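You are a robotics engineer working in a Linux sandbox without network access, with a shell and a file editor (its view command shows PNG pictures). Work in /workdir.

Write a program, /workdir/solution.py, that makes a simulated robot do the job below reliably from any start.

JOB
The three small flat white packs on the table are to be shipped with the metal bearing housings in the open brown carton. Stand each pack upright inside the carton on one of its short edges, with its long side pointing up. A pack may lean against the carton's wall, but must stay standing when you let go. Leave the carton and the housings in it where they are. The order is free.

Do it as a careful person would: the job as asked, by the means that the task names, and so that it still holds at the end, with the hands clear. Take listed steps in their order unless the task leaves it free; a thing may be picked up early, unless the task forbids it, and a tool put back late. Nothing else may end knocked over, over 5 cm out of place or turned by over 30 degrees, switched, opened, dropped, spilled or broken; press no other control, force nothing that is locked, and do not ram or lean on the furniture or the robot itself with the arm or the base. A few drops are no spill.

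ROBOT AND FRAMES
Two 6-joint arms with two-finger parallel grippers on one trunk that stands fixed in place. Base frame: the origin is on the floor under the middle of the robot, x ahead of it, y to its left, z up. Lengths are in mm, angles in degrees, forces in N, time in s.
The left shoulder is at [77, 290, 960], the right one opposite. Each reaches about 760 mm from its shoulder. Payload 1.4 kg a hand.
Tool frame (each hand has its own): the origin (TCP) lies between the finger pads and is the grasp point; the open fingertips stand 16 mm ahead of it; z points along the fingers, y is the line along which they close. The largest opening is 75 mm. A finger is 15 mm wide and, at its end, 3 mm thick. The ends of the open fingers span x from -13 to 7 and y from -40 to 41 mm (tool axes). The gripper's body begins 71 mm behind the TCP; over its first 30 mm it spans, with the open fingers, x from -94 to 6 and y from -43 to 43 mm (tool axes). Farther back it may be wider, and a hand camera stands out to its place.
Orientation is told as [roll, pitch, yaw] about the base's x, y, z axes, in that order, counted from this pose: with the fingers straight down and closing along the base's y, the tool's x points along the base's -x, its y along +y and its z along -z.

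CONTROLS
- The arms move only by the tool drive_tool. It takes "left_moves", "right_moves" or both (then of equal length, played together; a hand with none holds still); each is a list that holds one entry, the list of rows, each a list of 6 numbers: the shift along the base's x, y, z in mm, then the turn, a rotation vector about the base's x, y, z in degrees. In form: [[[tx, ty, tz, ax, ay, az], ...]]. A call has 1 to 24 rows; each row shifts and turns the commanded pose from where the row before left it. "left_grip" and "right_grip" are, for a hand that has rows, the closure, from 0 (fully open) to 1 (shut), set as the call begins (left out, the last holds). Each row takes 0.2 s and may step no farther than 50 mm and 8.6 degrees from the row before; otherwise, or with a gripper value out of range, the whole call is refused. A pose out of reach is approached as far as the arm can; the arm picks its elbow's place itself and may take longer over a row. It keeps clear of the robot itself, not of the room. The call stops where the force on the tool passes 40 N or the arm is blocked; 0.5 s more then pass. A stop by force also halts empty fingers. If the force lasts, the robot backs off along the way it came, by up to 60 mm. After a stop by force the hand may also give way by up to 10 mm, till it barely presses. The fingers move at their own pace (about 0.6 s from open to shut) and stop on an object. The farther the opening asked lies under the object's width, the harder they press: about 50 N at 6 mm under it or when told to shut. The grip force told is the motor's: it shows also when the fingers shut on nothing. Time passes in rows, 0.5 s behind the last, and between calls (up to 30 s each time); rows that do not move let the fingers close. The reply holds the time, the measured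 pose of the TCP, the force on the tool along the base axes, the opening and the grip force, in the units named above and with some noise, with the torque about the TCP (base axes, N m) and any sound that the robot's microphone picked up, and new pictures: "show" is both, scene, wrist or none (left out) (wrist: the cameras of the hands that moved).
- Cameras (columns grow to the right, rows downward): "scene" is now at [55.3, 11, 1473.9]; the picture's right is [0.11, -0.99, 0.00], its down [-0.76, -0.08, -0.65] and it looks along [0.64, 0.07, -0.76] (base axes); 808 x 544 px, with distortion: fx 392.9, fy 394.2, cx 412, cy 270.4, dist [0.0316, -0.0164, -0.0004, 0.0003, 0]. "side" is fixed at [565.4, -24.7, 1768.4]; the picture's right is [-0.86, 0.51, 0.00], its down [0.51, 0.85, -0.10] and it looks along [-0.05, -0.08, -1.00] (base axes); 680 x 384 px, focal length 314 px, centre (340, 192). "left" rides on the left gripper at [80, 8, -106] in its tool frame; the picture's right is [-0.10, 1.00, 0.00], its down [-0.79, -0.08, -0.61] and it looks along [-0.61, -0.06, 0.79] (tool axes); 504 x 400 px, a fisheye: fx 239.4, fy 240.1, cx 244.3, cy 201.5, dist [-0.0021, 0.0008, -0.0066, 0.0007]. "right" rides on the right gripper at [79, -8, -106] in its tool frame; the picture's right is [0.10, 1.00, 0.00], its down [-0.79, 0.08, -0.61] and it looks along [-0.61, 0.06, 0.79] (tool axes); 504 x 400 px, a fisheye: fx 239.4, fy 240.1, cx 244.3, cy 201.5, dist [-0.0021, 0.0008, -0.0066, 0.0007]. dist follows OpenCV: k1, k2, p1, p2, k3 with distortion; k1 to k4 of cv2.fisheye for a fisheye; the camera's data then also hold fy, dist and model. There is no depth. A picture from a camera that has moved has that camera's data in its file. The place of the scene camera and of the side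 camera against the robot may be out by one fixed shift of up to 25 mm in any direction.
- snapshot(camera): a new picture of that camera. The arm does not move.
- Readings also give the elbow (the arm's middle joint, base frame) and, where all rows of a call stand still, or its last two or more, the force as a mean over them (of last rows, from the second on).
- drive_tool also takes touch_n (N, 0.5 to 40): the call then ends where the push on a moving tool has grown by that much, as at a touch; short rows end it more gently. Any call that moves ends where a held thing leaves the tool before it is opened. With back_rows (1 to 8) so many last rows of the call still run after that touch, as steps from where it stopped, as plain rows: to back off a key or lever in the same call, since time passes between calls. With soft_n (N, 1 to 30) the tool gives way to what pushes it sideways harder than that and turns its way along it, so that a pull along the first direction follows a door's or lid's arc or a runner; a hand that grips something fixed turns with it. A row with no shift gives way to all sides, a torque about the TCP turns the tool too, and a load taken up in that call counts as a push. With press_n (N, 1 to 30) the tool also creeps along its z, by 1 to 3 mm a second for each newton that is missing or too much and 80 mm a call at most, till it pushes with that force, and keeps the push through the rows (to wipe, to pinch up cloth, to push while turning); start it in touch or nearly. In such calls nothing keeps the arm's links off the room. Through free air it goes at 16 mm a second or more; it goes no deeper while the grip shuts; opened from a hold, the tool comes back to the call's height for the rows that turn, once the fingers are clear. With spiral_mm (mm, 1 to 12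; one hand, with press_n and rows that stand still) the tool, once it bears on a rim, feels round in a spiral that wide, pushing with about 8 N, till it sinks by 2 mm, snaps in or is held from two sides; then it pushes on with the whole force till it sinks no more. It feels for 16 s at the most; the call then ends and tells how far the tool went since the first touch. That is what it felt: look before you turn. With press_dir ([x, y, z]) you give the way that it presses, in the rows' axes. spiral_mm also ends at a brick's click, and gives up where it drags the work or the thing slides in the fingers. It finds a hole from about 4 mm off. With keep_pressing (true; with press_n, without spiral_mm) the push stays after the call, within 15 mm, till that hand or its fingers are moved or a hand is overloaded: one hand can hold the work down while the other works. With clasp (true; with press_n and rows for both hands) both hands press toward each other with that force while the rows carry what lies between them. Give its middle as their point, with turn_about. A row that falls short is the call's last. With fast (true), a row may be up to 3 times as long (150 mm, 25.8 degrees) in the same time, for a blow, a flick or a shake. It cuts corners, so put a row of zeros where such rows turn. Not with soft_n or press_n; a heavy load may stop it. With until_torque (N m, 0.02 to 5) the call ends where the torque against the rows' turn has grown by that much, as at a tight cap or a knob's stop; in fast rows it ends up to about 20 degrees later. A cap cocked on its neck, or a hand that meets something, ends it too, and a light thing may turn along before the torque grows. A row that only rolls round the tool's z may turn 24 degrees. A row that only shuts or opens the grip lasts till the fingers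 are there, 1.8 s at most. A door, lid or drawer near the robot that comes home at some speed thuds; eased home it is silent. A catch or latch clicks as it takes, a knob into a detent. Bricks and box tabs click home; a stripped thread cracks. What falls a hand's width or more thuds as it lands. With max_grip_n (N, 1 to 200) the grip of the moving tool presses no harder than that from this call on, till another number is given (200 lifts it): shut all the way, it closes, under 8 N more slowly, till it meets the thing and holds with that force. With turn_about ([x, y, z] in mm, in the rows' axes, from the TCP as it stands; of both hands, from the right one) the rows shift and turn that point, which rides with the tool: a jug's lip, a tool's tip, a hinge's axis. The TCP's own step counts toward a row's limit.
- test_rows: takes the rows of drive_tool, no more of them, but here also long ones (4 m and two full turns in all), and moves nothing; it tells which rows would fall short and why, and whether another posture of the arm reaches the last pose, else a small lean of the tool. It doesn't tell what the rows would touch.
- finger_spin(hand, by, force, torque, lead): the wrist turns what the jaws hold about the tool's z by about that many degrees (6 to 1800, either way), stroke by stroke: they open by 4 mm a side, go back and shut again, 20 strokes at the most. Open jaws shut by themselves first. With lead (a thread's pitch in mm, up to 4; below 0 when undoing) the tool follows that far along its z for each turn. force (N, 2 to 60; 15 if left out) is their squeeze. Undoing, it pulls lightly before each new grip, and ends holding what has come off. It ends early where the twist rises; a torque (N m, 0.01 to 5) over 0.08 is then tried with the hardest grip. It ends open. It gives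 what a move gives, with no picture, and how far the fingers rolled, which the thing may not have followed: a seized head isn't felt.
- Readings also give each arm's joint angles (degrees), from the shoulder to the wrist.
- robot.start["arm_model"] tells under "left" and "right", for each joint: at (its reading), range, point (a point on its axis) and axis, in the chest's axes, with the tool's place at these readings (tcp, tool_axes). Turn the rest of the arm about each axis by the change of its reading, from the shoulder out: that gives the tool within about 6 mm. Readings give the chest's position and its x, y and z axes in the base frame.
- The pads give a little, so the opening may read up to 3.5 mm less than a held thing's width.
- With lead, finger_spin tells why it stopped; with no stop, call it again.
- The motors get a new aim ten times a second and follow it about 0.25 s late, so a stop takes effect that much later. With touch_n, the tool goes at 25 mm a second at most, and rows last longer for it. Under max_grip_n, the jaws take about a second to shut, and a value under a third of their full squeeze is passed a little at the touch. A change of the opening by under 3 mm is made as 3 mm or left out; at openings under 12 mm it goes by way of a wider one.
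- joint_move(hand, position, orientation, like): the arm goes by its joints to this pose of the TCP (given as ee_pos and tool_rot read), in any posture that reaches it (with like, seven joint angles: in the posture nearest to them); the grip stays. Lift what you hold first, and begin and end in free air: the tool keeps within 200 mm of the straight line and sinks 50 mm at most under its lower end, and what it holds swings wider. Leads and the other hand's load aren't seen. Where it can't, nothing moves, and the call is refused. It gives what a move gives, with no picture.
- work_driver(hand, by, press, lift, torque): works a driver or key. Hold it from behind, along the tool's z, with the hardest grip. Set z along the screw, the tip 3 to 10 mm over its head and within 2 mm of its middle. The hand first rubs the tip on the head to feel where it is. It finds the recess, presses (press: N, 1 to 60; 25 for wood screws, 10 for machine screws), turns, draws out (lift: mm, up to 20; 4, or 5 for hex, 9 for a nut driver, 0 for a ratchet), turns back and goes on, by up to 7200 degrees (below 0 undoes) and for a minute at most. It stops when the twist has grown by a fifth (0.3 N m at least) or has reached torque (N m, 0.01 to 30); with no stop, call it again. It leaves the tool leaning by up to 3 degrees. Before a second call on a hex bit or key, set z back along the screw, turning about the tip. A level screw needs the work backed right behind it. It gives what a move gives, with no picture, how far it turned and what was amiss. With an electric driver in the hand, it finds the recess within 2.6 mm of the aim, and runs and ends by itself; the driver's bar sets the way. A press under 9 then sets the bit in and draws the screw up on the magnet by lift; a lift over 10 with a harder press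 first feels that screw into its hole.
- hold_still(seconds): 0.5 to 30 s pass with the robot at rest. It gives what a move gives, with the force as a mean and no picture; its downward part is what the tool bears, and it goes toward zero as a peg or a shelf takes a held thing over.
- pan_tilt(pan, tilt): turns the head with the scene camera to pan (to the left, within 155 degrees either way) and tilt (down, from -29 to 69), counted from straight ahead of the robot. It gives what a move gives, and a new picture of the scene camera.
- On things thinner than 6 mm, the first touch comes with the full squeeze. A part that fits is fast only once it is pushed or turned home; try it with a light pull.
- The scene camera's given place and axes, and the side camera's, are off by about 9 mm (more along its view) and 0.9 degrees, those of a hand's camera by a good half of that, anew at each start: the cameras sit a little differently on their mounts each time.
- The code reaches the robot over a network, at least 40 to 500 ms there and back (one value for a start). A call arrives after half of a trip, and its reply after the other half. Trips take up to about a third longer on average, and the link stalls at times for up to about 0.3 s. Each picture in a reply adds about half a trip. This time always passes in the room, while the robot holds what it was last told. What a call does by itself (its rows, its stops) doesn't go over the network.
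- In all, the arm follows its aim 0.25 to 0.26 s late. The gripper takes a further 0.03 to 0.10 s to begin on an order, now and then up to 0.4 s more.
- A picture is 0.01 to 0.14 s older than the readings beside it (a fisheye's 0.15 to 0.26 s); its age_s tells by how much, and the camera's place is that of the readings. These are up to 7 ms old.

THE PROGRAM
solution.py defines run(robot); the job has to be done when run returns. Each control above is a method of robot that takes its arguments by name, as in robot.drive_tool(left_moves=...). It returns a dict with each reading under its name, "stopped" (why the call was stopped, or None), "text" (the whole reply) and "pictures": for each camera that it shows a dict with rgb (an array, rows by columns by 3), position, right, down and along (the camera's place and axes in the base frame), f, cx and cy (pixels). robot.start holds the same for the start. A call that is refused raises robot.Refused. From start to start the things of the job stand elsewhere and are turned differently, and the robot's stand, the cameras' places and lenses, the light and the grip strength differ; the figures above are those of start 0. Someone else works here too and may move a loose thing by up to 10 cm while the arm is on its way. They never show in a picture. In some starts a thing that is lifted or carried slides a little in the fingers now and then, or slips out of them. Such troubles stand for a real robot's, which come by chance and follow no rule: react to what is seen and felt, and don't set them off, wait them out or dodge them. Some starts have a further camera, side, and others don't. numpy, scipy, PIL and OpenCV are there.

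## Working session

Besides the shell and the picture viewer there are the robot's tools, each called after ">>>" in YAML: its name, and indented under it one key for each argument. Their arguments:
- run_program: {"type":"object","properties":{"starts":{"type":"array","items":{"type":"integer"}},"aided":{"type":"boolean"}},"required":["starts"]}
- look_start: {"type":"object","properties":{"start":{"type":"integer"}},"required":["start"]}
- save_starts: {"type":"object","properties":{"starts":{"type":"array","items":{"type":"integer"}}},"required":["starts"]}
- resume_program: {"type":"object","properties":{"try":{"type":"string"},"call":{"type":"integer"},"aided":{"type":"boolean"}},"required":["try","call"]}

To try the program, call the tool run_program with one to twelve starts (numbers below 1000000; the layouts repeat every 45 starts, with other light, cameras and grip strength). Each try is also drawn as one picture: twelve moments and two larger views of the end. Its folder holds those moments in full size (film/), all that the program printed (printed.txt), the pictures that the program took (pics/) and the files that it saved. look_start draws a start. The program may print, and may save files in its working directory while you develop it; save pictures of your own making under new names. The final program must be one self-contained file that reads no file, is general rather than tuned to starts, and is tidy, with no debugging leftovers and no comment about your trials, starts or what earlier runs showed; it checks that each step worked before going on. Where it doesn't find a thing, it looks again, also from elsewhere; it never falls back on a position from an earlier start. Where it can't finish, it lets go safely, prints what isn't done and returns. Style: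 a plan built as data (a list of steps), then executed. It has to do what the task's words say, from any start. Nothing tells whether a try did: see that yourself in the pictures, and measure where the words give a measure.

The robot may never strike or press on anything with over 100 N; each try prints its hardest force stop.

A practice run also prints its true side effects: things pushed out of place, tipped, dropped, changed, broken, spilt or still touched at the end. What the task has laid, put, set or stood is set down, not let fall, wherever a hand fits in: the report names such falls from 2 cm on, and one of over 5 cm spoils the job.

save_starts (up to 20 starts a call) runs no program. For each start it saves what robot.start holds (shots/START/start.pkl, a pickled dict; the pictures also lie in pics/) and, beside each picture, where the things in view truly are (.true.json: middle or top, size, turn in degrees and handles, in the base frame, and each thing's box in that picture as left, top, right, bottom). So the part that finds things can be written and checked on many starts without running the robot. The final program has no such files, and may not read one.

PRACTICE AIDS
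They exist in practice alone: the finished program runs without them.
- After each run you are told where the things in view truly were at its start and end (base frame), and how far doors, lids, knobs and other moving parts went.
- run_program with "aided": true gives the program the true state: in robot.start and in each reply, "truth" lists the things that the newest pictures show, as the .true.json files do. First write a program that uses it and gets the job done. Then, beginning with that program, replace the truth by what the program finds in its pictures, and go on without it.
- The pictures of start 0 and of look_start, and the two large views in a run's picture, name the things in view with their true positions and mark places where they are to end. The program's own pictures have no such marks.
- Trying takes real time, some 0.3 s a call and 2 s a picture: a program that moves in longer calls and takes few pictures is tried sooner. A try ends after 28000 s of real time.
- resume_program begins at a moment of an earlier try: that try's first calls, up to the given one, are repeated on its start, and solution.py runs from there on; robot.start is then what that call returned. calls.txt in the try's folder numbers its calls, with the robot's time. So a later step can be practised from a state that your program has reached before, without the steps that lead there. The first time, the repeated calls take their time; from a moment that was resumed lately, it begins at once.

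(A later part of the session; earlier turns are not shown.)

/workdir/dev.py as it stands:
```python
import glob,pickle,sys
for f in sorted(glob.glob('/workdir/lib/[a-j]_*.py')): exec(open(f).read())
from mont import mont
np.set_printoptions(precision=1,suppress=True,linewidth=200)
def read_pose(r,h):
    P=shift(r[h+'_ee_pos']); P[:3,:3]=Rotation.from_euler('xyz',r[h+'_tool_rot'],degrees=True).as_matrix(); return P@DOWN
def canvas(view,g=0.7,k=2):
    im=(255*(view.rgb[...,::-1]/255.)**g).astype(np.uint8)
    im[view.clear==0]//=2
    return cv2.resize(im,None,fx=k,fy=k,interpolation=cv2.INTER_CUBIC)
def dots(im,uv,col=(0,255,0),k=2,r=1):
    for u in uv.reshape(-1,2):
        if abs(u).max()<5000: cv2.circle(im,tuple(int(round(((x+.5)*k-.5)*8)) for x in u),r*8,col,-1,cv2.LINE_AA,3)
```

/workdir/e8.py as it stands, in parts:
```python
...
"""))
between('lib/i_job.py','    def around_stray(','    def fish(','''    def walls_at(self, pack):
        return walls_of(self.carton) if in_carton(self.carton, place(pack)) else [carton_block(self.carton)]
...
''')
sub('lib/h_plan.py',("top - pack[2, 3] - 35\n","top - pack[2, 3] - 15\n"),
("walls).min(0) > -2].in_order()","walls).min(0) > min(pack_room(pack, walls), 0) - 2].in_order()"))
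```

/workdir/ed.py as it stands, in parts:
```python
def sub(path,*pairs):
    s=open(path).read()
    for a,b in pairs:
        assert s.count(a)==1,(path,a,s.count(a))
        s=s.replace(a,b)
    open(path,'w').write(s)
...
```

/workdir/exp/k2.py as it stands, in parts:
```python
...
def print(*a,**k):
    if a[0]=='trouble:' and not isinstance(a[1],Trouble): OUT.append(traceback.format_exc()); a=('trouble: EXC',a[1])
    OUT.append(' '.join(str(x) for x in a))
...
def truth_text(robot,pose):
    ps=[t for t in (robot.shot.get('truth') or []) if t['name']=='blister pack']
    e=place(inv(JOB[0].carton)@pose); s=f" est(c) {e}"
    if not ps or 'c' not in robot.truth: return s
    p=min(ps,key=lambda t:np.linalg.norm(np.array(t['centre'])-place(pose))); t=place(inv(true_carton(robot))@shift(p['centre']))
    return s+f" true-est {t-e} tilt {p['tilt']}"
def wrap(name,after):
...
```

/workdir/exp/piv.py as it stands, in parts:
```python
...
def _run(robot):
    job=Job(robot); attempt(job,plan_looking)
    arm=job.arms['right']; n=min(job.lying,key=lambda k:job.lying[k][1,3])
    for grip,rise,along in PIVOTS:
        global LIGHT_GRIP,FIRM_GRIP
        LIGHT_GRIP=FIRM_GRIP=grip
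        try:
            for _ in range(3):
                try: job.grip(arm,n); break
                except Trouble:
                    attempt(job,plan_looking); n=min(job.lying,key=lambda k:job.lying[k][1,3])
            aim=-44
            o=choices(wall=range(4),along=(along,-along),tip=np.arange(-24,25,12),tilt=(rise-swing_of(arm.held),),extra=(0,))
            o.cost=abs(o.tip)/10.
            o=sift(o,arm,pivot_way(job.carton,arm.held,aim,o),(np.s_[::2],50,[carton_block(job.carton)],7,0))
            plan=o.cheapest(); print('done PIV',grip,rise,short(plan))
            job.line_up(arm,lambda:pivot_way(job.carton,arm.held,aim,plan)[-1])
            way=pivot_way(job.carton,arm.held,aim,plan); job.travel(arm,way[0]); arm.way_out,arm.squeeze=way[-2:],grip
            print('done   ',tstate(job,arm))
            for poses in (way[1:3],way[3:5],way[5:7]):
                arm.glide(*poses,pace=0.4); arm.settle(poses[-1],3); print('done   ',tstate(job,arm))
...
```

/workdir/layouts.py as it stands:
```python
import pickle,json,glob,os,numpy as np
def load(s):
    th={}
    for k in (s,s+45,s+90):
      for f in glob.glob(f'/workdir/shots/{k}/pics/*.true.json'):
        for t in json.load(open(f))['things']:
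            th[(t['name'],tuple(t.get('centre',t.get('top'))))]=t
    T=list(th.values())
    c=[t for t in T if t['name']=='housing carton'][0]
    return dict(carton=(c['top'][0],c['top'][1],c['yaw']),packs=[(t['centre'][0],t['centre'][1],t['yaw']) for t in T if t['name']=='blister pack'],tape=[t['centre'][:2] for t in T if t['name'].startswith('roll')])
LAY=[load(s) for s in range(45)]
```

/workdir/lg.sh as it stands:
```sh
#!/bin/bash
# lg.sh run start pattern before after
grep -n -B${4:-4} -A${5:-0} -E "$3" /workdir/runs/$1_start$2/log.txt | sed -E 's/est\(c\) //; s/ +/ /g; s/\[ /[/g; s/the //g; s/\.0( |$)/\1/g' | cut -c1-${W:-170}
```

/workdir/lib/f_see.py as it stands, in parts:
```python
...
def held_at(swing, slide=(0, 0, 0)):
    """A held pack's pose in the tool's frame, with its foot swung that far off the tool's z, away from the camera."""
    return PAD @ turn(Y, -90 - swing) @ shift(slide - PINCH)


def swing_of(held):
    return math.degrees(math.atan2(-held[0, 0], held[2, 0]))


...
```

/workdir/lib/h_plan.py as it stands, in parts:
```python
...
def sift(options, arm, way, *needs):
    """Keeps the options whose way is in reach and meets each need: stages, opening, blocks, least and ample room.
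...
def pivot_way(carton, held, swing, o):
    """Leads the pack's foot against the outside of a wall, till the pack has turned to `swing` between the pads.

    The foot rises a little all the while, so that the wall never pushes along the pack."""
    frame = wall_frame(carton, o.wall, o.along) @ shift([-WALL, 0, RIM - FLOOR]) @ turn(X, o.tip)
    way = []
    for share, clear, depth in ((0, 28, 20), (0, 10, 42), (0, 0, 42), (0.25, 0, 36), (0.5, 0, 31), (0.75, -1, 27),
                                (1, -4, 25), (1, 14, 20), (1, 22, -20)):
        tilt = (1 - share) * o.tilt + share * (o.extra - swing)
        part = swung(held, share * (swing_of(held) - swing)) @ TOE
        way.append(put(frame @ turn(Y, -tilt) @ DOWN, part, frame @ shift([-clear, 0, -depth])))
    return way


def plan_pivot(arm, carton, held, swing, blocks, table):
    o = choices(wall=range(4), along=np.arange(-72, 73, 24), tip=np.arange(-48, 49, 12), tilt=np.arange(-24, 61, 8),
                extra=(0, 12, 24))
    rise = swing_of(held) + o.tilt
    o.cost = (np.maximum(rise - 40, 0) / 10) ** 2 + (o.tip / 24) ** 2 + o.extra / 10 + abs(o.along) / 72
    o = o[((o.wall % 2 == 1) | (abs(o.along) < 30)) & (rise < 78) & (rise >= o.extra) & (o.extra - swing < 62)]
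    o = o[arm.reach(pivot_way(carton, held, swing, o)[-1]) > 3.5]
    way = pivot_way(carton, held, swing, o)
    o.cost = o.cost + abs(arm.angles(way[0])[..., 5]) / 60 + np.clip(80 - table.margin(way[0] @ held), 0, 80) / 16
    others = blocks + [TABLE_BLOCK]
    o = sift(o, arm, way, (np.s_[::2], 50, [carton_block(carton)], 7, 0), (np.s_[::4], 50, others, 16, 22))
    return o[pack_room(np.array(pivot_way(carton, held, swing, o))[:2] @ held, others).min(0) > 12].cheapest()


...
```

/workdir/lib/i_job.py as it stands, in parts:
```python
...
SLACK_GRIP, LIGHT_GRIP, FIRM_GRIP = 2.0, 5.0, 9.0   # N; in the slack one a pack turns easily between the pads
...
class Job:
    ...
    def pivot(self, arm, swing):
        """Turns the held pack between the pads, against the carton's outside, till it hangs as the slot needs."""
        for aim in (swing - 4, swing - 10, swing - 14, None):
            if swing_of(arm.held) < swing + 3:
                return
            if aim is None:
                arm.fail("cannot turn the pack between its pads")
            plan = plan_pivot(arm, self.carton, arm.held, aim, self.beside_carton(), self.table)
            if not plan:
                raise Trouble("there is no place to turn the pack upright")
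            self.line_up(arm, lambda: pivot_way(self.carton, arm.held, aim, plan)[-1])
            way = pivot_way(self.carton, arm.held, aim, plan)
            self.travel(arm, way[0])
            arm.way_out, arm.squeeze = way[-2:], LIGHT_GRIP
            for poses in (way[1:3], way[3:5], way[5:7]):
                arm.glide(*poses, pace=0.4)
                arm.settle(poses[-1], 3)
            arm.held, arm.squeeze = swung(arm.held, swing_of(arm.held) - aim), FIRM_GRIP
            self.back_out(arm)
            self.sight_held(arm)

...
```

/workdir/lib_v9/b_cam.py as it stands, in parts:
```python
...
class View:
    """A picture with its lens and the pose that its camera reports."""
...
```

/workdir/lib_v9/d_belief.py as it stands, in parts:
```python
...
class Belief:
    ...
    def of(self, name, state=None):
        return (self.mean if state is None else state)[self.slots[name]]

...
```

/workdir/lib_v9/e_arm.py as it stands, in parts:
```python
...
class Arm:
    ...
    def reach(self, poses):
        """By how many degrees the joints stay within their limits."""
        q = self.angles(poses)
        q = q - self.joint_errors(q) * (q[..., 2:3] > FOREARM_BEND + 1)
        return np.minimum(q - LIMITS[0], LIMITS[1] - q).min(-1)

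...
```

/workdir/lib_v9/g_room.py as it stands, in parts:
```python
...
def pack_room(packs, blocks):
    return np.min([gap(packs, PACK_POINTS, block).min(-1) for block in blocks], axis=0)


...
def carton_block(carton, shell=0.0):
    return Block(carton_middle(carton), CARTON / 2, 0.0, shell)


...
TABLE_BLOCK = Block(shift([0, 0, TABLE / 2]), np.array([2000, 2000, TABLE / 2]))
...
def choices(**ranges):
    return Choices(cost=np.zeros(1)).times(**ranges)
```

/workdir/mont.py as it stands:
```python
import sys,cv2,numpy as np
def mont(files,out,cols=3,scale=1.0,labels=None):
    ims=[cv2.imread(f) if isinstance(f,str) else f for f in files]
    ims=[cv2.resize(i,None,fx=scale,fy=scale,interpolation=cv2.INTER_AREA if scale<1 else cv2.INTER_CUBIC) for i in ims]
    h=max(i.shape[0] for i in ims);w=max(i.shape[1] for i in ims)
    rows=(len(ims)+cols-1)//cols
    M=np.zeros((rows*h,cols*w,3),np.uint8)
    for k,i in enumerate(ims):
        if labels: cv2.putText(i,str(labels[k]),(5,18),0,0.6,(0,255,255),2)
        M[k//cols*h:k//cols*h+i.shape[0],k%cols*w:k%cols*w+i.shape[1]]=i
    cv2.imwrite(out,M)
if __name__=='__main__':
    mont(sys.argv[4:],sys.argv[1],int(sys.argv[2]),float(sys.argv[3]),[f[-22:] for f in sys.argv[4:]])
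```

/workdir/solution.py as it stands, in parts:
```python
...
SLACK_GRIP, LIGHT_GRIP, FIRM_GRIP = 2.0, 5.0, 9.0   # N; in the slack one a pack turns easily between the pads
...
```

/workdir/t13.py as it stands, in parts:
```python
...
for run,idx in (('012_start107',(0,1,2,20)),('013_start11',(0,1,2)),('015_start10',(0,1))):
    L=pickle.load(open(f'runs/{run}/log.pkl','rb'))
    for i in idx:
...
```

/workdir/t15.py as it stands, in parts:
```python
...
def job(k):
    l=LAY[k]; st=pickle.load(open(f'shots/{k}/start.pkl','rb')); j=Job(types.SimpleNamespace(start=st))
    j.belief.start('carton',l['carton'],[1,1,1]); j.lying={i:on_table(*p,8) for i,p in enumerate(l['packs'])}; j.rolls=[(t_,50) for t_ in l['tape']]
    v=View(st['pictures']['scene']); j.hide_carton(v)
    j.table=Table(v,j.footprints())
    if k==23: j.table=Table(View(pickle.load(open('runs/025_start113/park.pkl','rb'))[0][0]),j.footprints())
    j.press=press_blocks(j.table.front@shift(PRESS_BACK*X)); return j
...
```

```bash
cd /workdir && cat > t89.py <<'EOF'
from t15 import *
def opts(arm,carton,held,swing,blocks,table,tips):
    o = choices(wall=range(4), along=np.arange(-72, 73, 24), tip=tips, tilt=np.arange(-24, 61, 4), extra=(0, 12, 24))
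    rise = swing_of(held) + o.tilt
    o = o[((o.wall % 2 == 1) | (abs(o.along) < 30)) & (rise < 78) & (rise >= o.extra) & (o.extra - swing < 62)]
    o = o[arm.reach(pivot_way(carton, held, swing, o)[-1]) > 3.5]
    way = pivot_way(carton, held, swing, o)
    others = blocks + [TABLE_BLOCK]
    o = sift(o, arm, way, (np.s_[::2], 50, [carton_block(carton)], 7, 0), (np.s_[::4], 50, others, 16, 22))
    return o[pack_room(np.array(pivot_way(carton, held, swing, o))[:2] @ held, others).min(0) > 12]
for k in map(int,sys.argv[1:]):
    j=job(k); s=f'{k} {j.belief.of("carton").round()} '
    for h,arm in j.arms.items():
        for aim in (-15,-45):
            o=opts(arm,j.carton,held_at(46),aim,j.press,j.table,np.arange(-48,49,12))
            if not len(o): s+=f' {h[0]}{aim}: none'; continue
            f=lambda m:(lambda q:f'{46+q.tilt.min()}' if len(q) else '--')(o[m])
            s+=f' {h[0]}{aim}: {f(abs(o.along)<99)}/{f(abs(o.along)<30)}/{f((abs(o.along)<30)&(o.wall%2==1))}'
    print(s,flush=True)
EOF
OMP_NUM_THREADS=1 python t89.py 0 6 7 10 11 13 16 22 23 30 31 32 33 35 38 39
```

```text
0 [642. -32. -19.]  l-15: 54/54/70 l-45: 54/54/-- r-15: 50/50/54 r-45: 50/50/54
6 [642.  24.  92.]  l-15: 50/54/54 l-45: 50/54/54 r-15: 58/58/58 r-45: 58/58/58
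7 [623.  28. -23.]  l-15: 50/50/70 l-45: 50/50/-- r-15: 50/54/58 r-45: 50/54/58
10 [578. -23.  32.]  l-15: 50/50/50 l-45: 50/50/50 r-15: 42/42/58 r-45: 42/42/--
11 [568. -21.  20.]  l-15: 46/50/50 l-45: 46/50/50 r-15: 42/42/58 r-45: 42/42/58
13 [625.  22. -89.]  l-15: 50/50/54 l-45: 50/50/54 r-15: 54/58/58 r-45: 54/58/58
16 [ 638.  -90. -167.]  l-15: 58/58/62 l-45: 58/58/62 r-15: 46/46/58 r-45: 46/46/58
22 [391.  41. -88.]  l-15: 26/26/26 l-45: 26/26/26 r-15: 26/26/26 r-45: 26/26/26
23 [ 465. -405. -124.]  l-15: none l-45: none r-15: 26/26/26 r-45: 26/26/26
30 [635. -21. -15.]  l-15: 54/54/70 l-45: 54/54/70 r-15: 50/50/58 r-45: 50/50/58
31 [ 637.  -31. -147.]  l-15: 58/58/58 l-45: 58/58/58 r-15: 50/50/58 r-45: 50/50/--
32 [489.  41.  77.]  l-15: 34/34/34 l-45: 34/34/34 r-15: 34/34/42 r-45: 34/34/42
33 [476.   8. -83.]  l-15: 26/26/34 l-45: 26/26/34 r-15: 26/26/38 r-45: 26/26/38
35 [599. -54. 172.]  l-15: 50/50/58 l-45: 50/50/58 r-15: 42/42/50 r-45: 42/42/50
38 [ 566.   -7. -149.]  l-15: 46/50/50 l-45: 46/50/50 r-15: 42/42/58 r-45: 42/42/--
39 [510. 140.  83.]  l-15: 34/34/34 l-45: 34/34/34 r-15: 50/50/54 r-45: 50/50/54
```

```bash
cd /workdir && python - <<'EOF'
from ed import *
sub('lib/h_plan.py',('''    The foot rises a little all the while, so that the wall never pushes along the pack."""''',
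'''    The foot is pressed on early and rises all the while, so that the wall's friction helps to turn the pack."""'''),
('''((0, 28, 20), (0, 10, 42), (0, 0, 42), (0.25, 0, 36), (0.5, 0, 31), (0.75, -1, 27),
                                (1, -4, 25), (1, 14, 20), (1, 22, -20)):
        tilt = (1 - share) * o.tilt + share * (o.extra - swing)''','''((0, 28, 20), (0, 10, 42), (0, -8, 44), (0.25, -12, 40), (0.5, -10, 35), (0.75, -6, 30),
                                (1, -4, 25), (1, 14, 20), (1, 22, -20)):
        tilt = o.tilt + share ** 2 * (o.extra - swing - o.tilt)'''))
sub('exp/piv.py',("o=choices(wall=range(4),along=(along,-along),tip=np.arange(-24,25,12)","o=choices(wall=(1,3),along=(along,-along),tip=np.arange(-36,37,12)"),
("        LIGHT_GRIP=FIRM_GRIP=grip\n",""))
EOF
./mk.sh; cat exp/piv.py >> solution.py; echo "PIVOTS=[(1,72,0),(1,72,72),(3,72,0),(3,72,72),(5,72,0),(5,64,72)]" >> solution.py
```

```text
2327 solution.py
```

>>> run_program:
  starts: [193]
  aided: true

```text
start 193: the program ran to its end; ended at 325 s after 222 calls; force stops 0; side effects: blister is still touched; picture: runs/048_start193/film.png
truly, at the start (base frame, mm): blister pack middle [413.0, -135.0, 758.0], turned -59.0 degrees; housing carton top [625.0, 22.0, 753.0], turned -89.0 degrees; blister pack middle [687.0, 193.0, 758.0], turned 20.0 degrees; blister pack middle [535.0, 326.0, 758.0], turned 98.0 degrees; roll of hazard tape middle [460.0, 425.0, 774.0], turned -90.0 degrees; bearing in the bearing housing middle [599.0, 90.0, 776.0], slid to 0.0 (shut 0.0, open 7.0); bearing housing middle [599.0, 90.0, 763.0], turned -91.0 degrees; bearing in the bearing housing middle [651.0, 86.0, 776.0], slid to 0.0 (shut 0.0, open 7.0); bearing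 in the bearing housing middle [598.0, 19.0, 776.0], slid to 0.0 (shut 0.0, open 7.0); bearing housing middle [651.0, 86.0, 763.0], turned -89.0 degrees; bearing housing middle [598.0, 19.0, 763.0], turned -89.0 degrees; open carton middle [625.0, 22.0, 806.0], turned -89.0 degrees; bearing in the bearing housing middle [652.0, 26.0, 776.0], slid to 0.0 (shut 0.0, open 7.0); bearing housing middle [652.0, 26.0, 763.0], turned -88.0 degrees; bearing in the bearing housing middle [598.0, -42.0, 776.0], slid to 0.0 (shut 0.0, open 7.0); bearing housing middle [598.0, -42.0, 763.0], turned -88.0 degrees
truly, at the end (base frame, mm): blister pack middle [456.0, -56.0, 786.0], turned 2.0 degrees; housing carton top [645.0, 22.0, 753.0], turned -88.0 degrees; blister pack middle [687.0, 193.0, 758.0], turned 20.0 degrees; blister pack middle [535.0, 326.0, 758.0], turned 98.0 degrees; bearing in the bearing housing middle [618.0, -42.0, 776.0], slid to 0.0 (shut 0.0, open 7.0); bearing housing middle [618.0, -42.0, 763.0], turned -86.0 degrees; bearing in the bearing housing middle [617.0, 18.0, 776.0], slid to 0.0 (shut 0.0, open 7.0); bearing housing middle [617.0, 18.0, 763.0], turned -88.0 degrees; open carton middle [645.0, 22.0, 806.0], turned -88.0 degrees; bearing in the bearing housing middle [616.0, 90.0, 776.0], slid to 0.0 (shut 0.0, open 7.0); bearing housing middle [616.0, 90.0, 763.0], turned -89.0 degrees; bearing in the bearing housing middle [677.0, -40.0, 776.0], slid to 0.0 (shut 0.0, open 7.0); bearing housing middle [677.0, -40.0, 763.0], turned -89.0 degrees; bearing in the bearing housing middle [671.0, 27.0, 776.0], slid to 0.0 (shut 0.0, open 7.0); bearing housing middle [671.0, 27.0, 763.0], turned -87.0 degrees; bearing in the bearing housing middle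 [668.0, 87.0, 776.0], slid to 0.0 (shut 0.0, open 7.0)
truly, parts that move: bearing in the bearing housing slides from 0 (shut) to 7 (open) mm: 0 at the start, 0 to 0 on the way, 0 at the end
  carton ([625.0, 22.0], -89.0) pack tilt 30 ff 3.7 w 49.9 F [-1.2  0.9 -0.2]
done    carton ([625.0, 22.0], -89.0) pack tilt 73 ff 2.3 w 49.9 F [-5.2 -3.  -0.2]
done    carton ([625.0, 22.0], -89.0) pack tilt 91 ff 2.5 w 49.9 F [-1.2  0.2  0.2]
done    -51 [-30.    0.    4.4]
done  laid carton ([625.0, 22.0], -89.0) pack tilt 0 ff 0.1 w 74.9 F [ 0.3  1.  -2.7]
done PIV 1 72 cost=0.0 wall=1.0 along=-72.0 tip=0.0 tilt=26.2 extra=0.0
done    carton ([625.0, 22.0], -89.0) pack tilt 18 ff 6.4 w 49.9 F [-5.4 -3.8 -1. ]
done    carton ([626.0, 22.0], -89.0) pack tilt 22 ff 4.6 w 49.9 F [-2.6 -0.9 -2.3]
done    carton ([626.0, 22.0], -89.0) pack tilt 67 ff 3.9 w 49.9 F [-7.3 -4.5 -3.1]
done    carton ([626.0, 22.0], -89.0) pack tilt 90 ff 3.6 w 49.9 F [ 4.9  3.6 -1.4]
done    -48 [-25.6   0.    5.4]
done  laid carton ([626.0, 22.0], -89.0) pack tilt 0 ff 0.1 w 74.4 F [ 3.   1.6 -3.5]
done PIV 3 72 cost=0.0 wall=1.0 along=0.0 tip=0.0 tilt=25.8 extra=0.0
done    carton ([626.0, 22.0], -89.0) pack tilt 18 ff 5.8 w 49.9 F [-7.4 -5.2 -0.5]
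done    carton ([626.0, 22.0], -89.0) pack tilt 23 ff 5.6 w 49.9 F [-10.7  -5.8  -2.2]
done    carton ([627.0, 22.0], -89.0) pack tilt 67 ff 5.3 w 49.9 F [2.2 1.1 1.6]
done    carton ([627.0, 22.0], -89.0) pack tilt 88 ff 5.5 w 49.9 F [-2.8 -1.5 -1.8]
done    -44 [-24.    0.    4.8]
done  laid carton ([627.0, 22.0], -89.0) pack tilt 0 ff 0.0 w 74.9 F [-0.3  0.7 -4.5]
done PIV 3 72 cost=0.0 wall=1.0 along=-72.0 tip=0.0 tilt=25.9 extra=0.0
done    carton ([627.0, 22.0], -89.0) pack tilt 18 ff 5.6 w 49.9 F [0.5 0.5 1.7]
done    carton ([627.0, 22.0], -89.0) pack tilt 22 ff 5.9 w 49.9 F [ 1.9  3.4 -0.6]
done    carton ([628.0, 22.0], -88.0) pack tilt 64 ff 5.5 w 49.9 F [0.7 1.  2.1]
done    carton ([628.0, 22.0], -88.0) pack tilt 87 ff 6.0 w 49.9 F [ 4.7  4.  -0.2]
done    -42 [-24.4   0.    4.6]
done  laid carton ([628.0, 22.0], -88.0) pack tilt 0 ff 0.0 w 74.9 F [ 0.1  0.9 -1.8]
done PIV 5 72 cost=0.0 wall=1.0 along=0.0 tip=0.0 tilt=26.1 extra=0.0
done    carton ([628.0, 22.0], -88.0) pack tilt 18 ff 8.5 w 49.9 F [-4.9 -4.9 -1.1]
done    carton ([628.0, 22.0], -88.0) pack tilt 22 ff 8.0 w 49.9 F [-5.8 -2.  -1.8]
done    carton ([644.0, 22.0], -88.0) pack tilt 44 ff 4.7 w 49.9 F [-0.8  0.7  0.5]
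done    carton ([645.0, 22.0], -88.0) pack tilt 72 ff 4.3 w 49.9 F [-1.2 -0.8 -2.3]
done    -27 [-23.4   0.    5.2]
done  laid carton ([645.0, 22.0], -88.0) pack tilt 0 ff 0.1 w 74.9 F [ 1.5 -0.5 -1.1]
done PIV 5 64 None
trouble: CRASH
done []
```

```bash
cd /workdir && grep -E "^done|^trouble" runs/048_start193/log.txt | cut -c1-110 | head -14
```

```text
done PIV 1 72 cost=1.2 wall=1.0 along=0.0 tip=12.0 tilt=21.8 extra=0.0
done    carton ([625.0, 22.0], -89.0) pack tilt 21 ff 5.6 w 50.2 F [-5.  -4.3 -0.3]
done    carton ([625.0, 22.0], -89.0) pack tilt 30 ff 3.7 w 49.9 F [-1.2  0.9 -0.2]
done    carton ([625.0, 22.0], -89.0) pack tilt 73 ff 2.3 w 49.9 F [-5.2 -3.  -0.2]
done    carton ([625.0, 22.0], -89.0) pack tilt 91 ff 2.5 w 49.9 F [-1.2  0.2  0.2]
done    -51 [-30.    0.    4.4]
done  laid carton ([625.0, 22.0], -89.0) pack tilt 0 ff 0.1 w 74.9 F [ 0.3  1.  -2.7]
done PIV 1 72 cost=0.0 wall=1.0 along=-72.0 tip=0.0 tilt=26.2 extra=0.0
done    carton ([625.0, 22.0], -89.0) pack tilt 18 ff 6.4 w 49.9 F [-5.4 -3.8 -1. ]
done    carton ([626.0, 22.0], -89.0) pack tilt 22 ff 4.6 w 49.9 F [-2.6 -0.9 -2.3]
done    carton ([626.0, 22.0], -89.0) pack tilt 67 ff 3.9 w 49.9 F [-7.3 -4.5 -3.1]
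done    carton ([626.0, 22.0], -89.0) pack tilt 90 ff 3.6 w 49.9 F [ 4.9  3.6 -1.4]
done    -48 [-25.6   0.    5.4]
done  laid carton ([626.0, 22.0], -89.0) pack tilt 0 ff 0.1 w 74.4 F [ 3.   1.6 -3.5]
```

```bash
cd /workdir && python - <<'EOF'
from ed import *
sub('lib/i_job.py',("arm.way_out, arm.squeeze = way[-2:], LIGHT_GRIP","arm.way_out, arm.squeeze = way[-2:], SLACK_GRIP"))
sub('lib/h_plan.py',("o.cost = (np.maximum(rise - 40, 0) / 10) ** 2 + (o.tip / 24) ** 2","o.cost = (np.maximum(rise - 40, 0) / 8) ** 2 + (o.tip / 24) ** 2"))
EOF
grep -n -v -E "DRIFT|\] pack|tips|housings" runs/043_start141/log.txt | sed -E 's/ +/ /g; s/est\(c\) //; s/true-est/e/; s/the //g' | cut -c1-175 | tail -62
```

```text
124: [47] carton 0.87 [648. -0.1 -89.5] swing 46.3 pinch [-19.8 0. 2.7] [ 36.3 -83.4 177.7] e [-2.5 1.5 -1.7] tilt 22 (was 46; )
125: pivot #247 n3 off [-7.9 -0.6 -2.6] F [-6.6 -3.8 -0.3] w 49.8 q 52
130: [48] carton 0.84 [648.3 -0.9 -89.5] swing -27.1 pinch [-25.4 -0.6 3.2] [ 32.2 -103.3 159.9] e [-0.7 -1.5 3.1] tilt 88 (was -29; 1.81)
131:#253 t395.4 stand pack in carton right cost=82.6 wall=2.0 along=-36.0 tip=-30.0 lean=14.0 rest=11.0 drop=35.0 arch=0.0 slope=0.5 inward=14.0 hand=right
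132: [49] carton 1.00 [648.6 -1.8 -89.6] swing -27.7 pinch [-23.6 -0.3 5. ] [ 80. -11. 174.5] e [-1.6 -1.1 -0.5] tilt 101 (was -27; 1.67)
133: lower #258 n3 off [-1. 0.7 6.5] F [-5. -3.7 -3.2] w 49.8 q 32
134: lower #262 n3 off [ 0.9 -0.6 -1.5] F [ 2.1 2.2 -1.2] w 49.8 q 43
135: [50] carton 0.98 [648.7 -1.8 -89.6] swing -27.7 pinch [-23.6 -0.3 5. ] [90.2 12.7 93.4] e [-3.3 1.7 -4.4] tilt 96
136: lower #266 n2 off [-1.8 1.2 -2.4] F [-5.1 -1.3 0.2] w 49.8 q 44
137: lower #269 n2 off [-0.4 -0.2 1.3] F [-4.9 -2.7 -2.1] w 49.8 q 44
138: lower #272 n2 off [-1.5 1.3 -0.9] F [-10.9 -3.8 -2. ] w 49.8 q 44
139: lower #274 n1 off [-1.8 1.3 -3.3] F [ 2.6 -0.3 -0.7] w 49.8 q 45
140:#277 t427.6 check that pack stands cost=82.6 wall=2.0 along=-36.0 tip=-30.0 lean=14.0 rest=11.0 drop=35.0 arch=0.0 slope=0.5 inward=14.0 hand=right out=4.0 found=1.0 check
141: [51] carton 0.83 [648.7 -2.8 -89.5]
142: standing 0.79 0.0 [97. 36. 38.] e [ 2.7 -6.2 20. ] tilt 88
143: [52] carton 0.90 [648.6 -2.6 -89.6]
144: standing 1.00 [ 2. -55.8 -6.6] [97. 36. 38.] e [ 2.7 -6.2 20. ] tilt 88
145:#284 t437.4 check that pack stands right
146: [53] carton 0.98 [648.5 -2.4 -89.5]
147: standing 0.75 0.0 [ 28.9 -57. 38. ] e [-1. -3.5 0. ] tilt 90
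148: [54] carton 1.00 [648.6 -2.4 -89.5]
149: standing 0.80 0.0 [ 28.9 -57. 38. ] e [-1. -3.5 0. ] tilt 90
150: [55] carton 0.99 [648.4 -2.7 -89.5]
151: standing 0.69 0.0 [ 28.9 -57. 38. ] e [-1. -3.5 0. ] tilt 90
152: stray 5.1 n3 tilt 90 up 82 [ 18.3 -59.4 34.4] e [ 9.6 -1.1 3.6] tilt 90
153:trouble: no pack is seen standing where it was put
154: [56] carton 0.98 [648.4 -2.6 -89.5]
155: [57] carton 0.99 [648.5 -2.6 -89.5]
156: [58] carton 0.92 [648.5 -2.9 -89.5]
157: [59] carton 0.99 [648.5 -2.8 -89.5]
158: stray 2.6 n4 tilt 88 up 3 [98.3 30.6 66.3] e [ 1.4 -0.8 -8.3] tilt 88
159: [60] carton 0.94 [648.4 -2.8 -89.6]
160: [61] carton 0.84 [648.4 -2.9 -89.6]
161: [62] carton 0.95 [648.4 -3. -89.6]
162: stray 5.4 n4 tilt 90 up 1 [99.2 31.5 57.2] e [ 0.5 -1.6 0.8] tilt 88
163:#308 t474.8 survey table
164: [63] carton 0.90 [648.3 -2.4 -89.6]
165: fishing left None
166: fishing right None
167: nudge left [-1.5 28. 0. ] None
168: nudge right [-1.5 28. 0. ] cost=13.2 yaw=330.0 tilt=44.0 lean=20.0 ahead=2.0 aside=0.0
169:#310 t481.3 draw fallen pack into open right
170: nudge #316 n3 off [-0.1 -1. -1.6] F [ 0. 0.6 -2.1] w 0.0 q 54
171: [64] carton 0.98 [648.2 -2.5 -89.6]
172: [65] carton 0.98 [648.3 -2.5 -89.6]
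173: [66] carton 0.94 [648.3 -2.6 -89.6]
174: [67] carton 0.97 [648.3 -2.6 -89.6]
175: stray 3.7 n4 tilt 90 up 4 [ 32.2 -58.4 46. ] e [-4.4 -2.1 -8. ] tilt 90
176: [68] carton 0.98 [648.2 -2.6 -89.6]
177: [69] carton 0.98 [648.2 -2.6 -89.6]
178: [70] carton 1.00 [648.1 -2.8 -89.6]
179: stray 5.1 n4 tilt 90 up 0 [ 28.1 -59.8 37.1] e [-0.2 -0.8 0.9] tilt 90
180:#336 t531.5 check that pack stands cost=45.3 wall=0.0 along=11.0 tip=24.0 lean=18.0 rest=11.0 drop=35.0 arch=0.0 slope=1.0 inward=14.0 hand=left out=1.4 found=1.0 checked=
181: [71] carton 0.92 [648.4 -3.1 -89.7]
182: standing 1.00 [ 0. 11. 1.6] [-97. 11. 38.] e [-3.5 1.3 0. ] tilt 90
183:#340 t542.9 check that pack stands cost=82.6 wall=2.0 along=-55.8 tip=-30.0 lean=14.0 rest=11.0 drop=35.0 arch=0.0 slope=0.5 inward=14.0 hand=right out=-6.6 found=1.0 chec
184: [72] carton 0.81 [648.4 -3.1 -89.7]
185: standing 0.98 [ 2. -45. -7.] [97. 55.8 38. ] e [ 2.7 -26. 20. ] tilt 88
186:#344 t550.3 check that pack stands right
187: [73] carton 0.98 [648.3 -3.1 -89.6]
188: standing 0.85 [ 1. -31.3 0. ] [ 28.1 -57. 38. ] e [-0.2 -3.5 0. ] tilt 90
189:done ['[ 28. -61. 38.] 90', '[-100. 12. 38.] 90', '[100. 30. 58.] 88']
```

```bash
cd /workdir && cat > t90.py <<'EOF'
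from dev import *
run=sys.argv[1]; L=pickle.load(open(f'runs/{run}/log.pkl','rb'))
ims=[]
for i in map(int,sys.argv[2:]):
    e=L[i]; v=View(e['pic']); im=canvas(v,0.6,2)[100:700,150:850]; cv2.putText(im,str(i),(10,30),0,1,(0,255,255),2); ims.append(im)
while len(ims)%2: ims.append(0*ims[0])
cv2.imwrite('v/a.png',np.vstack([np.hstack(ims[i:i+2]) for i in range(0,len(ims),2)]))
EOF
python t90.py 043_start141 50 52 60 61
```

```text
(no output)
```

View /workdir/v/a.png

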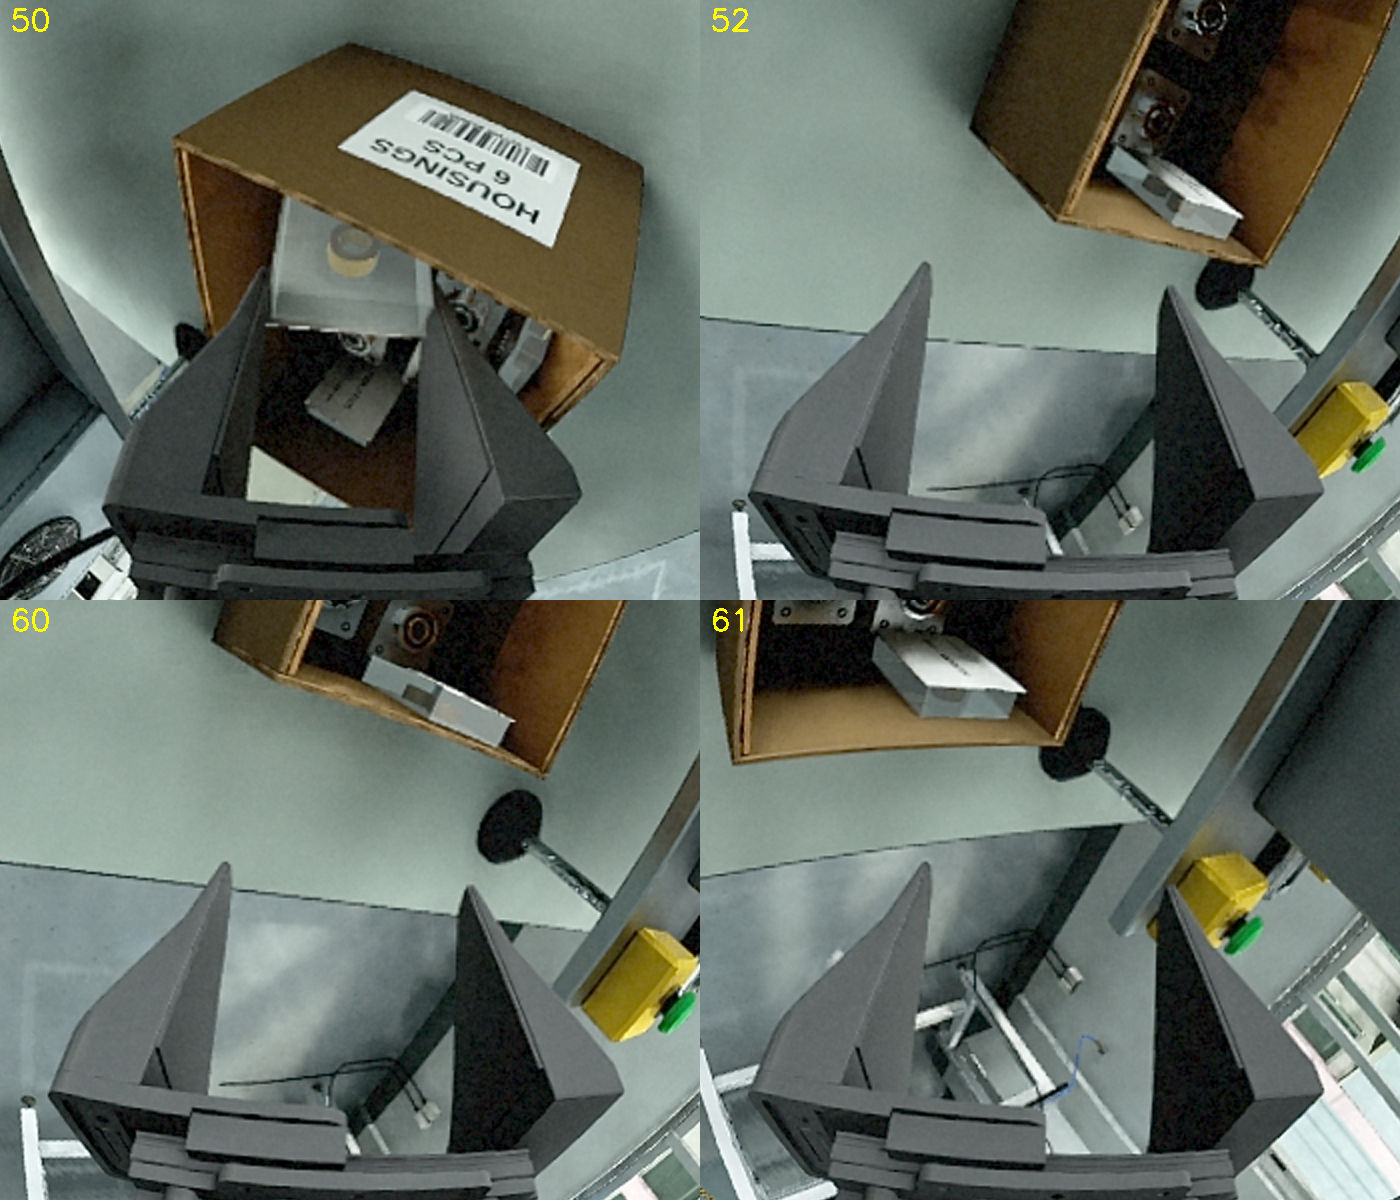

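```bash
cd /workdir && grep -E "^#|trouble|standing|housings" runs/043_start141/log.txt | grep -v -E "survey|orient|check that" | sed -E 's/ +/ /g; s/est\(c\) //; s/true-est/e/; s/the //g; s/\.0( |$)/\1/g' | cut -c1-150 | head -24; echo; grep -E "^#|trouble|standing|housings|stray|TEXT|nudge|fishing" runs/043_start187/log.txt | grep -v -E "survey|orient|check that" | sed -E 's/ +/ /g; s/est\(c\) //; s/true-est/e/; s/the //g; s/\.0( |$)/\1/g' | cut -c1-150 | head -60; grep -h "^done" runs/0[23]*/log.txt runs/043*/log.txt | grep -o -E " [0-9]+\.\] [0-9]+" | sort | uniq -c | sort -rn | head -20
```

```text
 housings [(-66, -30), (-66, 29), (-3, 28), (3, -27), (63, -27), (67, 26)]
#26 t40 grip pack with right hand right 0
#37 t68.7 turn pack upright right -46
#51 t90.2 stand pack in carton right cost=42.7 wall=1 along=-36 tip=12 lean=30 rest=16 drop=35 arch=10 slope=0 inward=14 hand=right
 standing 0.75 0 [ 36. -57. 38.] e [-8.1 -4. 0. ] tilt 90
 standing 0.79 0 [ 36. -57. 38.] e [-8.1 -4. 0. ] tilt 90
 standing 0.72 0 [ 36. -57. 38.] e [-8.1 -4. 0. ] tilt 90
trouble: no pack is seen standing where it was put
#97 t161.3 grip pack with left hand left 0
trouble: left hand does not see pack where it was
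#109 t180.3 grip pack with left hand left 1
#128 t209.2 turn pack upright left -29
#145 t230.6 stand pack in carton left cost=45.3 wall=0 along=18 tip=24 lean=18 rest=11 drop=35 arch=0 slope=1 inward=14 hand=left
 standing 0.99 [ 0. 11. 1.4] [-97. 18. 38.] e [-3.5 -5.7 0. ] tilt 90
#171 t269.1 grip pack with left hand left 0
#183 t284.8 turn pack upright left -42
#198 t304.6 stand pack in carton left cost=37.2 wall=1 along=48 tip=-6 lean=26 rest=16 drop=26 arch=10 slope=0 inward=14 hand=left
trouble: left hand is held up on its way into carton
#217 t337.6 lay pack down for right hand left right 3
#224 t355.8 grip pack with right hand right 3
#239 t377.6 turn pack upright right -25
#253 t395.4 stand pack in carton right cost=82.6 wall=2 along=-36 tip=-30 lean=14 rest=11 drop=35 arch=0 slope=0.5 inward=14 hand=right
 standing 0.79 0 [97. 36. 38.] e [ 2.7 -6.2 20. ] tilt 88
 standing 1.00 [ 2. -55.8 -6.6] [97. 36. 38.] e [ 2.7 -6.2 20. ] tilt 88

 housings [(-67, -28), (-63, 28), (-1, 27), (5, -29), (61, 32), (66, -30)]
#23 t42.9 grip pack with right hand right 0
trouble: right hand does not see pack where it was
#31 t74.4 grip pack with left hand left 1
#44 t105.8 turn pack upright left -3
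 TEXT 45 stopped in row 1 (left hand): held thing left tool; commanded pose is now measured one [509.6, 227.2, 790.4] [4.2, -41.1, 32.7] [-3.4, 1.4, 1
trouble: pack slipped out of fingers
#48 t111.2 grip pack with left hand left 2
#62 t144 turn pack upright left -3
 TEXT 63 stopped in row 5 (left hand): held thing left tool; commanded pose is now measured one [505.4, 226.6, 925.0] [3.5, -41.4, 34.1] [-3.8, 2.2, -
trouble: pack slipped out of fingers
#66 t150.5 grip pack with left hand left 1
#81 t181.9 turn pack upright left -3
#97 t204.5 stand pack in carton left cost=7.6 wall=1 along=0 tip=-24 lean=0 rest=3 drop=0 arch=0 slope=0.5 inward=28 hand=left
 standing 0.97 [1. 0.4 6. ] [ -0. -57. 38.] e [-0.3 1.5 0. ] tilt 90
#123 t246 grip pack with right hand right 0
#137 t269.8 turn pack upright right -34
#172 t317.9 stand pack in carton right cost=31.6 wall=0 along=36 tip=24 lean=18 rest=16 drop=16 arch=0 slope=1 inward=14 hand=right
trouble: right hand cannot line up with carton
#197 t367.6 lay pack down for left hand right left 3
#203 t387.8 grip pack with left hand left 3
#218 t411.8 turn pack upright left -34
#235 t437.9 stand pack in carton left cost=20.3 wall=0 along=24 tip=6 lean=18 rest=16 drop=9 arch=20 slope=0.5 inward=14 hand=left
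 standing 0.89 0 [-97. 24. 38.] e [ 5.8 -1.1 1. ] tilt 106
 standing 0.86 0 [-97. 24. 38.] e [ 5.8 -1.1 1. ] tilt 106
 standing 0.99 0 [-97. 24. 38.] e [ 5.8 -1.1 1. ] tilt 106
 stray 5.1 n3 tilt 77 up 14 [-93. 23.8 39.6] e [ 1.8 -0.9 -0.6] tilt 106
trouble: no pack is seen standing where it was put
 stray 4.4 n4 tilt 77 up 13 [-92. 24.7 38.2] e [ 0.8 -1.8 0.8] tilt 106
 stray 5.1 n4 tilt 77 up 14 [-92.6 23.4 39.3] e [ 1.4 -0.5 -0.3] tilt 106
 fishing left cost=20.3 face=0 end=0 tilt=120 lean=-14 twist=24 along=-23 arch=40 opening=72
 fishing right None
#285 t533.2 pick up fallen pack left
 fishing left cost=20.3 face=0 end=0 tilt=120 lean=-14 twist=24 along=-23 arch=40 opening=72
 stray 4 n5 tilt 77 up 13 [-92.6 23.7 39.1] e [ 1.4 -0.8 -0.1] tilt 106
 fishing left None
trouble: left hand has no way to grip fallen pack
 stray 4.6 n4 tilt 78 up 12 [-91.1 24.4 38.6] e [-0.1 -1.5 0.4] tilt 106
 stray 5 n4 tilt 74 up 17 [-92.2 23.1 39.2] e [ 1. -0.2 -0.2] tilt 106
 fishing left None
 fishing right None
 nudge left [-11.8 -25.4 0. ] cost=4 yaw=240 tilt=4 lean=20 ahead=-6 aside=15
 nudge right [-11.8 -25.4 0. ] cost=6 yaw=90 tilt=44 lean=-20 ahead=-6 aside=0
#307 t584.6 draw fallen pack into open left
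 nudge #312 n2 off [1. 0.5 0.6] F [ 3.4 -0.1 -1.6] w 0 q 63
 stray 5 n4 tilt 75 up 15 [-92.8 23.8 38.6] e [ 1.6 -0.9 0.4] tilt 106
 stray 5.5 n4 tilt 77 up 14 [-91.5 22.3 40.3] e [ 0.3 0.6 -1.3] tilt 106
 fishing left cost=21.6 face=0 end=0 tilt=120 lean=-14 twist=12 along=-23 arch=40 opening=72
 fishing right None
#332 t644 pick up fallen pack left
 fishing left cost=21.6 face=0 end=0 tilt=120 lean=-14 twist=12 along=-23 arch=40 opening=72
 stray 4.4 n5 tilt 76 up 14 [-91.7 22.8 40.3] e [ 0.6 0.1 -1.3] tilt 106
 fishing left None
trouble: left hand has no way to grip fallen pack
 stray 4.5 n4 tilt 75 up 15 [-92.1 24.2 38. ] e [ 0.9 -1.3 1. ] tilt 106
 stray 5.4 n4 tilt 78 up 12 [-91.6 23.4 39.6] e [ 0.5 -0.5 -0.6] tilt 106
 fishing left None
 fishing right None
 nudge left [ 24.5 -13.6 0. ] cost=9.1 yaw=75 tilt=8 lean=-20 ahead=6 aside=0
 nudge right [ 24.5 -13.6 0. ] cost=10.5 yaw=105 tilt=40 lean=-30 ahead=-2 aside=0
    167  38.] 90
      3  38.] 180
      3  28.] 90
      2  24.] 143
      1  61.] 75
      1  58.] 88
      1  58.] 87
      1  55.] 90
      1  52.] 56
      1  49.] 108
      1  48.] 82
      1  47.] 77
      1  47.] 152
      1  37.] 170
      1  35.] 158
      1  35.] 153
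      1  24.] 146
      1  231.] 58
      1  11.] 180
```

```bash
cd /workdir && for s in 141 193 97 186; do echo == $s; W=190 ./lg.sh 043 $s "held up on its way" 5 0; done; W=190 ./lg.sh 043 187 "cannot line up" 12 0; grep -l "held up on its way" runs/0[23]*/log.txt
```

```text
== 141
101- [40] carton 0.89 [648. 2.2 -89.9] swing -44.5 pinch [-24.4 0. 5.6] [-35.5 -105.8 158.2] true-est [-2. 0.6 1.8] tilt 90 (was -46; 1.69)
102-#198 t304.6 stand pack in carton left cost=37.2 wall=1 along=48 tip=-6 lean=26 rest=16 drop=26 arch=10 slope=0 inward=14 hand=left
103- [41] carton 0.85 [650.7 -1.9 -90.3] swing -45.1 pinch [-24. 0. 5.6] [-56.3 -47.8 164.2] true-est [-1.3 -0.2 -0.2] tilt 100 (was -44; 1.69)
104- lower #203 n3 off [-5.8 2.1 4.6] F [-8.3 3.9 -1.9] w 49.8 q 27
105- lower #207 n3 off [-8.7 3.8 -0.6] F [-9.3 3.7 -3.6] w 49.8 q 29
106:trouble: left hand is held up on its way into carton
== 193
52-#103 t159 stand pack in carton left cost=48.5 wall=1 along=48 tip=-6 lean=34 rest=16 drop=35 arch=10 slope=0 inward=14 hand=left
53- [19] carton 0.70 [681.2 6.7 -89.4] swing -49 pinch [-24. 0. 8.] [-54.2 -45.1 168.2] true-est [-1.5 -2. -4.2] tilt 98 (was -49; 1.45)
54- lower #106 n1 off [-0.6 -0.7 0.5] F [-3. 0.2 -0.5] w 49.9 q 33
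55- DRIFT #109 settle [-10.6 4.8 -14.1] q3 27.4
56- lower #110 n3 off [-6.7 3.8 -11.1] F [2.2 -1.5 -0.6] w 49.9 q 22
57:trouble: left hand is held up on its way into carton
== 97
144- [60] carton 0.97 [627.3 19.6 -22.6] swing -10.6 pinch [-20.8 0. 4.6] [-152.6 1.9 161.4] true-est [3.7 1. -1.4] tilt 77 (was -13; 1.54)
145-#284 t531 stand pack in carton left cost=6.3 wall=3 along=0 tip=24 lean=6 rest=3 drop=0 arch=0 slope=0.5 inward=28 hand=left
146- [61] carton 0.88 [627.3 19.7 -22.6] swing -12.1 pinch [-21.4 0. 3.6] [-45.8 21.4 168.5] true-est [2.1 0.4 0.5] tilt 101 (was -11; 1.61)
147- lower #288 n2 off [-0.9 1.2 -2.3] F [0.5 -0.5 1. ] w 49.8 q 34
148- lower #292 n3 off [-3.1 2. -6.4] F [4.8 -1.8 -0.9] w 49.8 q 48
149:trouble: left hand is held up on its way into carton
== 186
151-#235 t456.5 stand pack in carton left cost=41.4 wall=1 along=42 tip=-6 lean=28 rest=11 drop=35 arch=10 slope=0 inward=14 hand=left
152- [60] carton 0.93 [651.6 4.7 -90.1] swing -40.9 pinch [-23. -0.9 4.8] [-50.8 -47. 164.6] true-est [0.2 1.7 -0.6] tilt 95 (was -41; 1.69)
153- lower #241 n3 off [-0. -1.3 0.4] F [-3.1 1.8 -2.3] w 49.9 q 33
154- DRIFT #244 settle [-13.6 11. -25.7] q3 26.6
155- lower #245 n3 off [-7.4 3.8 -14.2] F [-0.9 0.3 0.6] w 49.9 q 22
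156:trouble: left hand is held up on its way into carton
82- plan_pivot cost=0.9 wall=1 along=24 tip=0 tilt=56 extra=0
83- [31] carton 0.93 [636.2 41.8 -24.3] swing -35.2 pinch [-23.4 0.3 2.6] [-25.5 -95. 165.5] true-est [-0.8 6.7 -2.5] tilt 62 (was -20; 1.41)
84- pivot #162 n3 off [-2.9 -3. -7.4] F [5. 1.1 -0.7] w 49.7 q 82
85- pivot #170 n3 off [-3.9 -3.9 -6.2] F [4.9 1.5 0.6] w 49.7 q 52
86- [32] carton 0.93 [636.1 41.6 -24.4] swing -35.5 pinch [-29. -0.9 5. ] [-30.8 -99.5 159. ] true-est [0.3 -1.7 2. ] tilt 82 (was -44; 1.52)
87-#172 t317.9 stand pack in carton right cost=31.6 wall=0 along=36 tip=24 lean=18 rest=16 drop=16 arch=0 slope=1 inward=14 hand=right
88- travel #177 n3 off [-9.1 -5.2 -5.1] F [-1.5 -0.9 -0.5] w 49.7 q 27
89- [33] carton 0.99 [635.6 41.3 -24.4] swing -37 pinch [-31. -0.6 6. ] [-85. -35.8 161.3] true-est [-1.7 -0.6 -0.3] tilt 106 (was -36; 1.75)
90- travel #182 n3 off [-7.8 -4.1 -10. ] F [8.4 4.6 1.5] w 49.7 q 26
91- [34] carton 0.99 [635.4 41.4 -24.4] swing -37.9 pinch [-31. -0.6 5.8] [-81.2 -35.1 156.7] true-est [-0.5 -0.1 -0.7] tilt 106 (was -37; 1.73)
92- travel #187 n3 off [-10.1 -5.9 -10.9] F [4.5 3.2 1.9] w 49.7 q 28
93- [35] carton 0.99 [635.3 41. -24.4] swing -37.6 pinch [-31. -0.6 5.6] [-82.8 -37. 155.9] true-est [-1.2 -0.4 0.1] tilt 107 (was -38; 1.74)
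94:trouble: right hand cannot line up with carton
runs/020_start24/log.txt
runs/020_start7/log.txt
runs/022_start51/log.txt
runs/031_start103/log.txt
```

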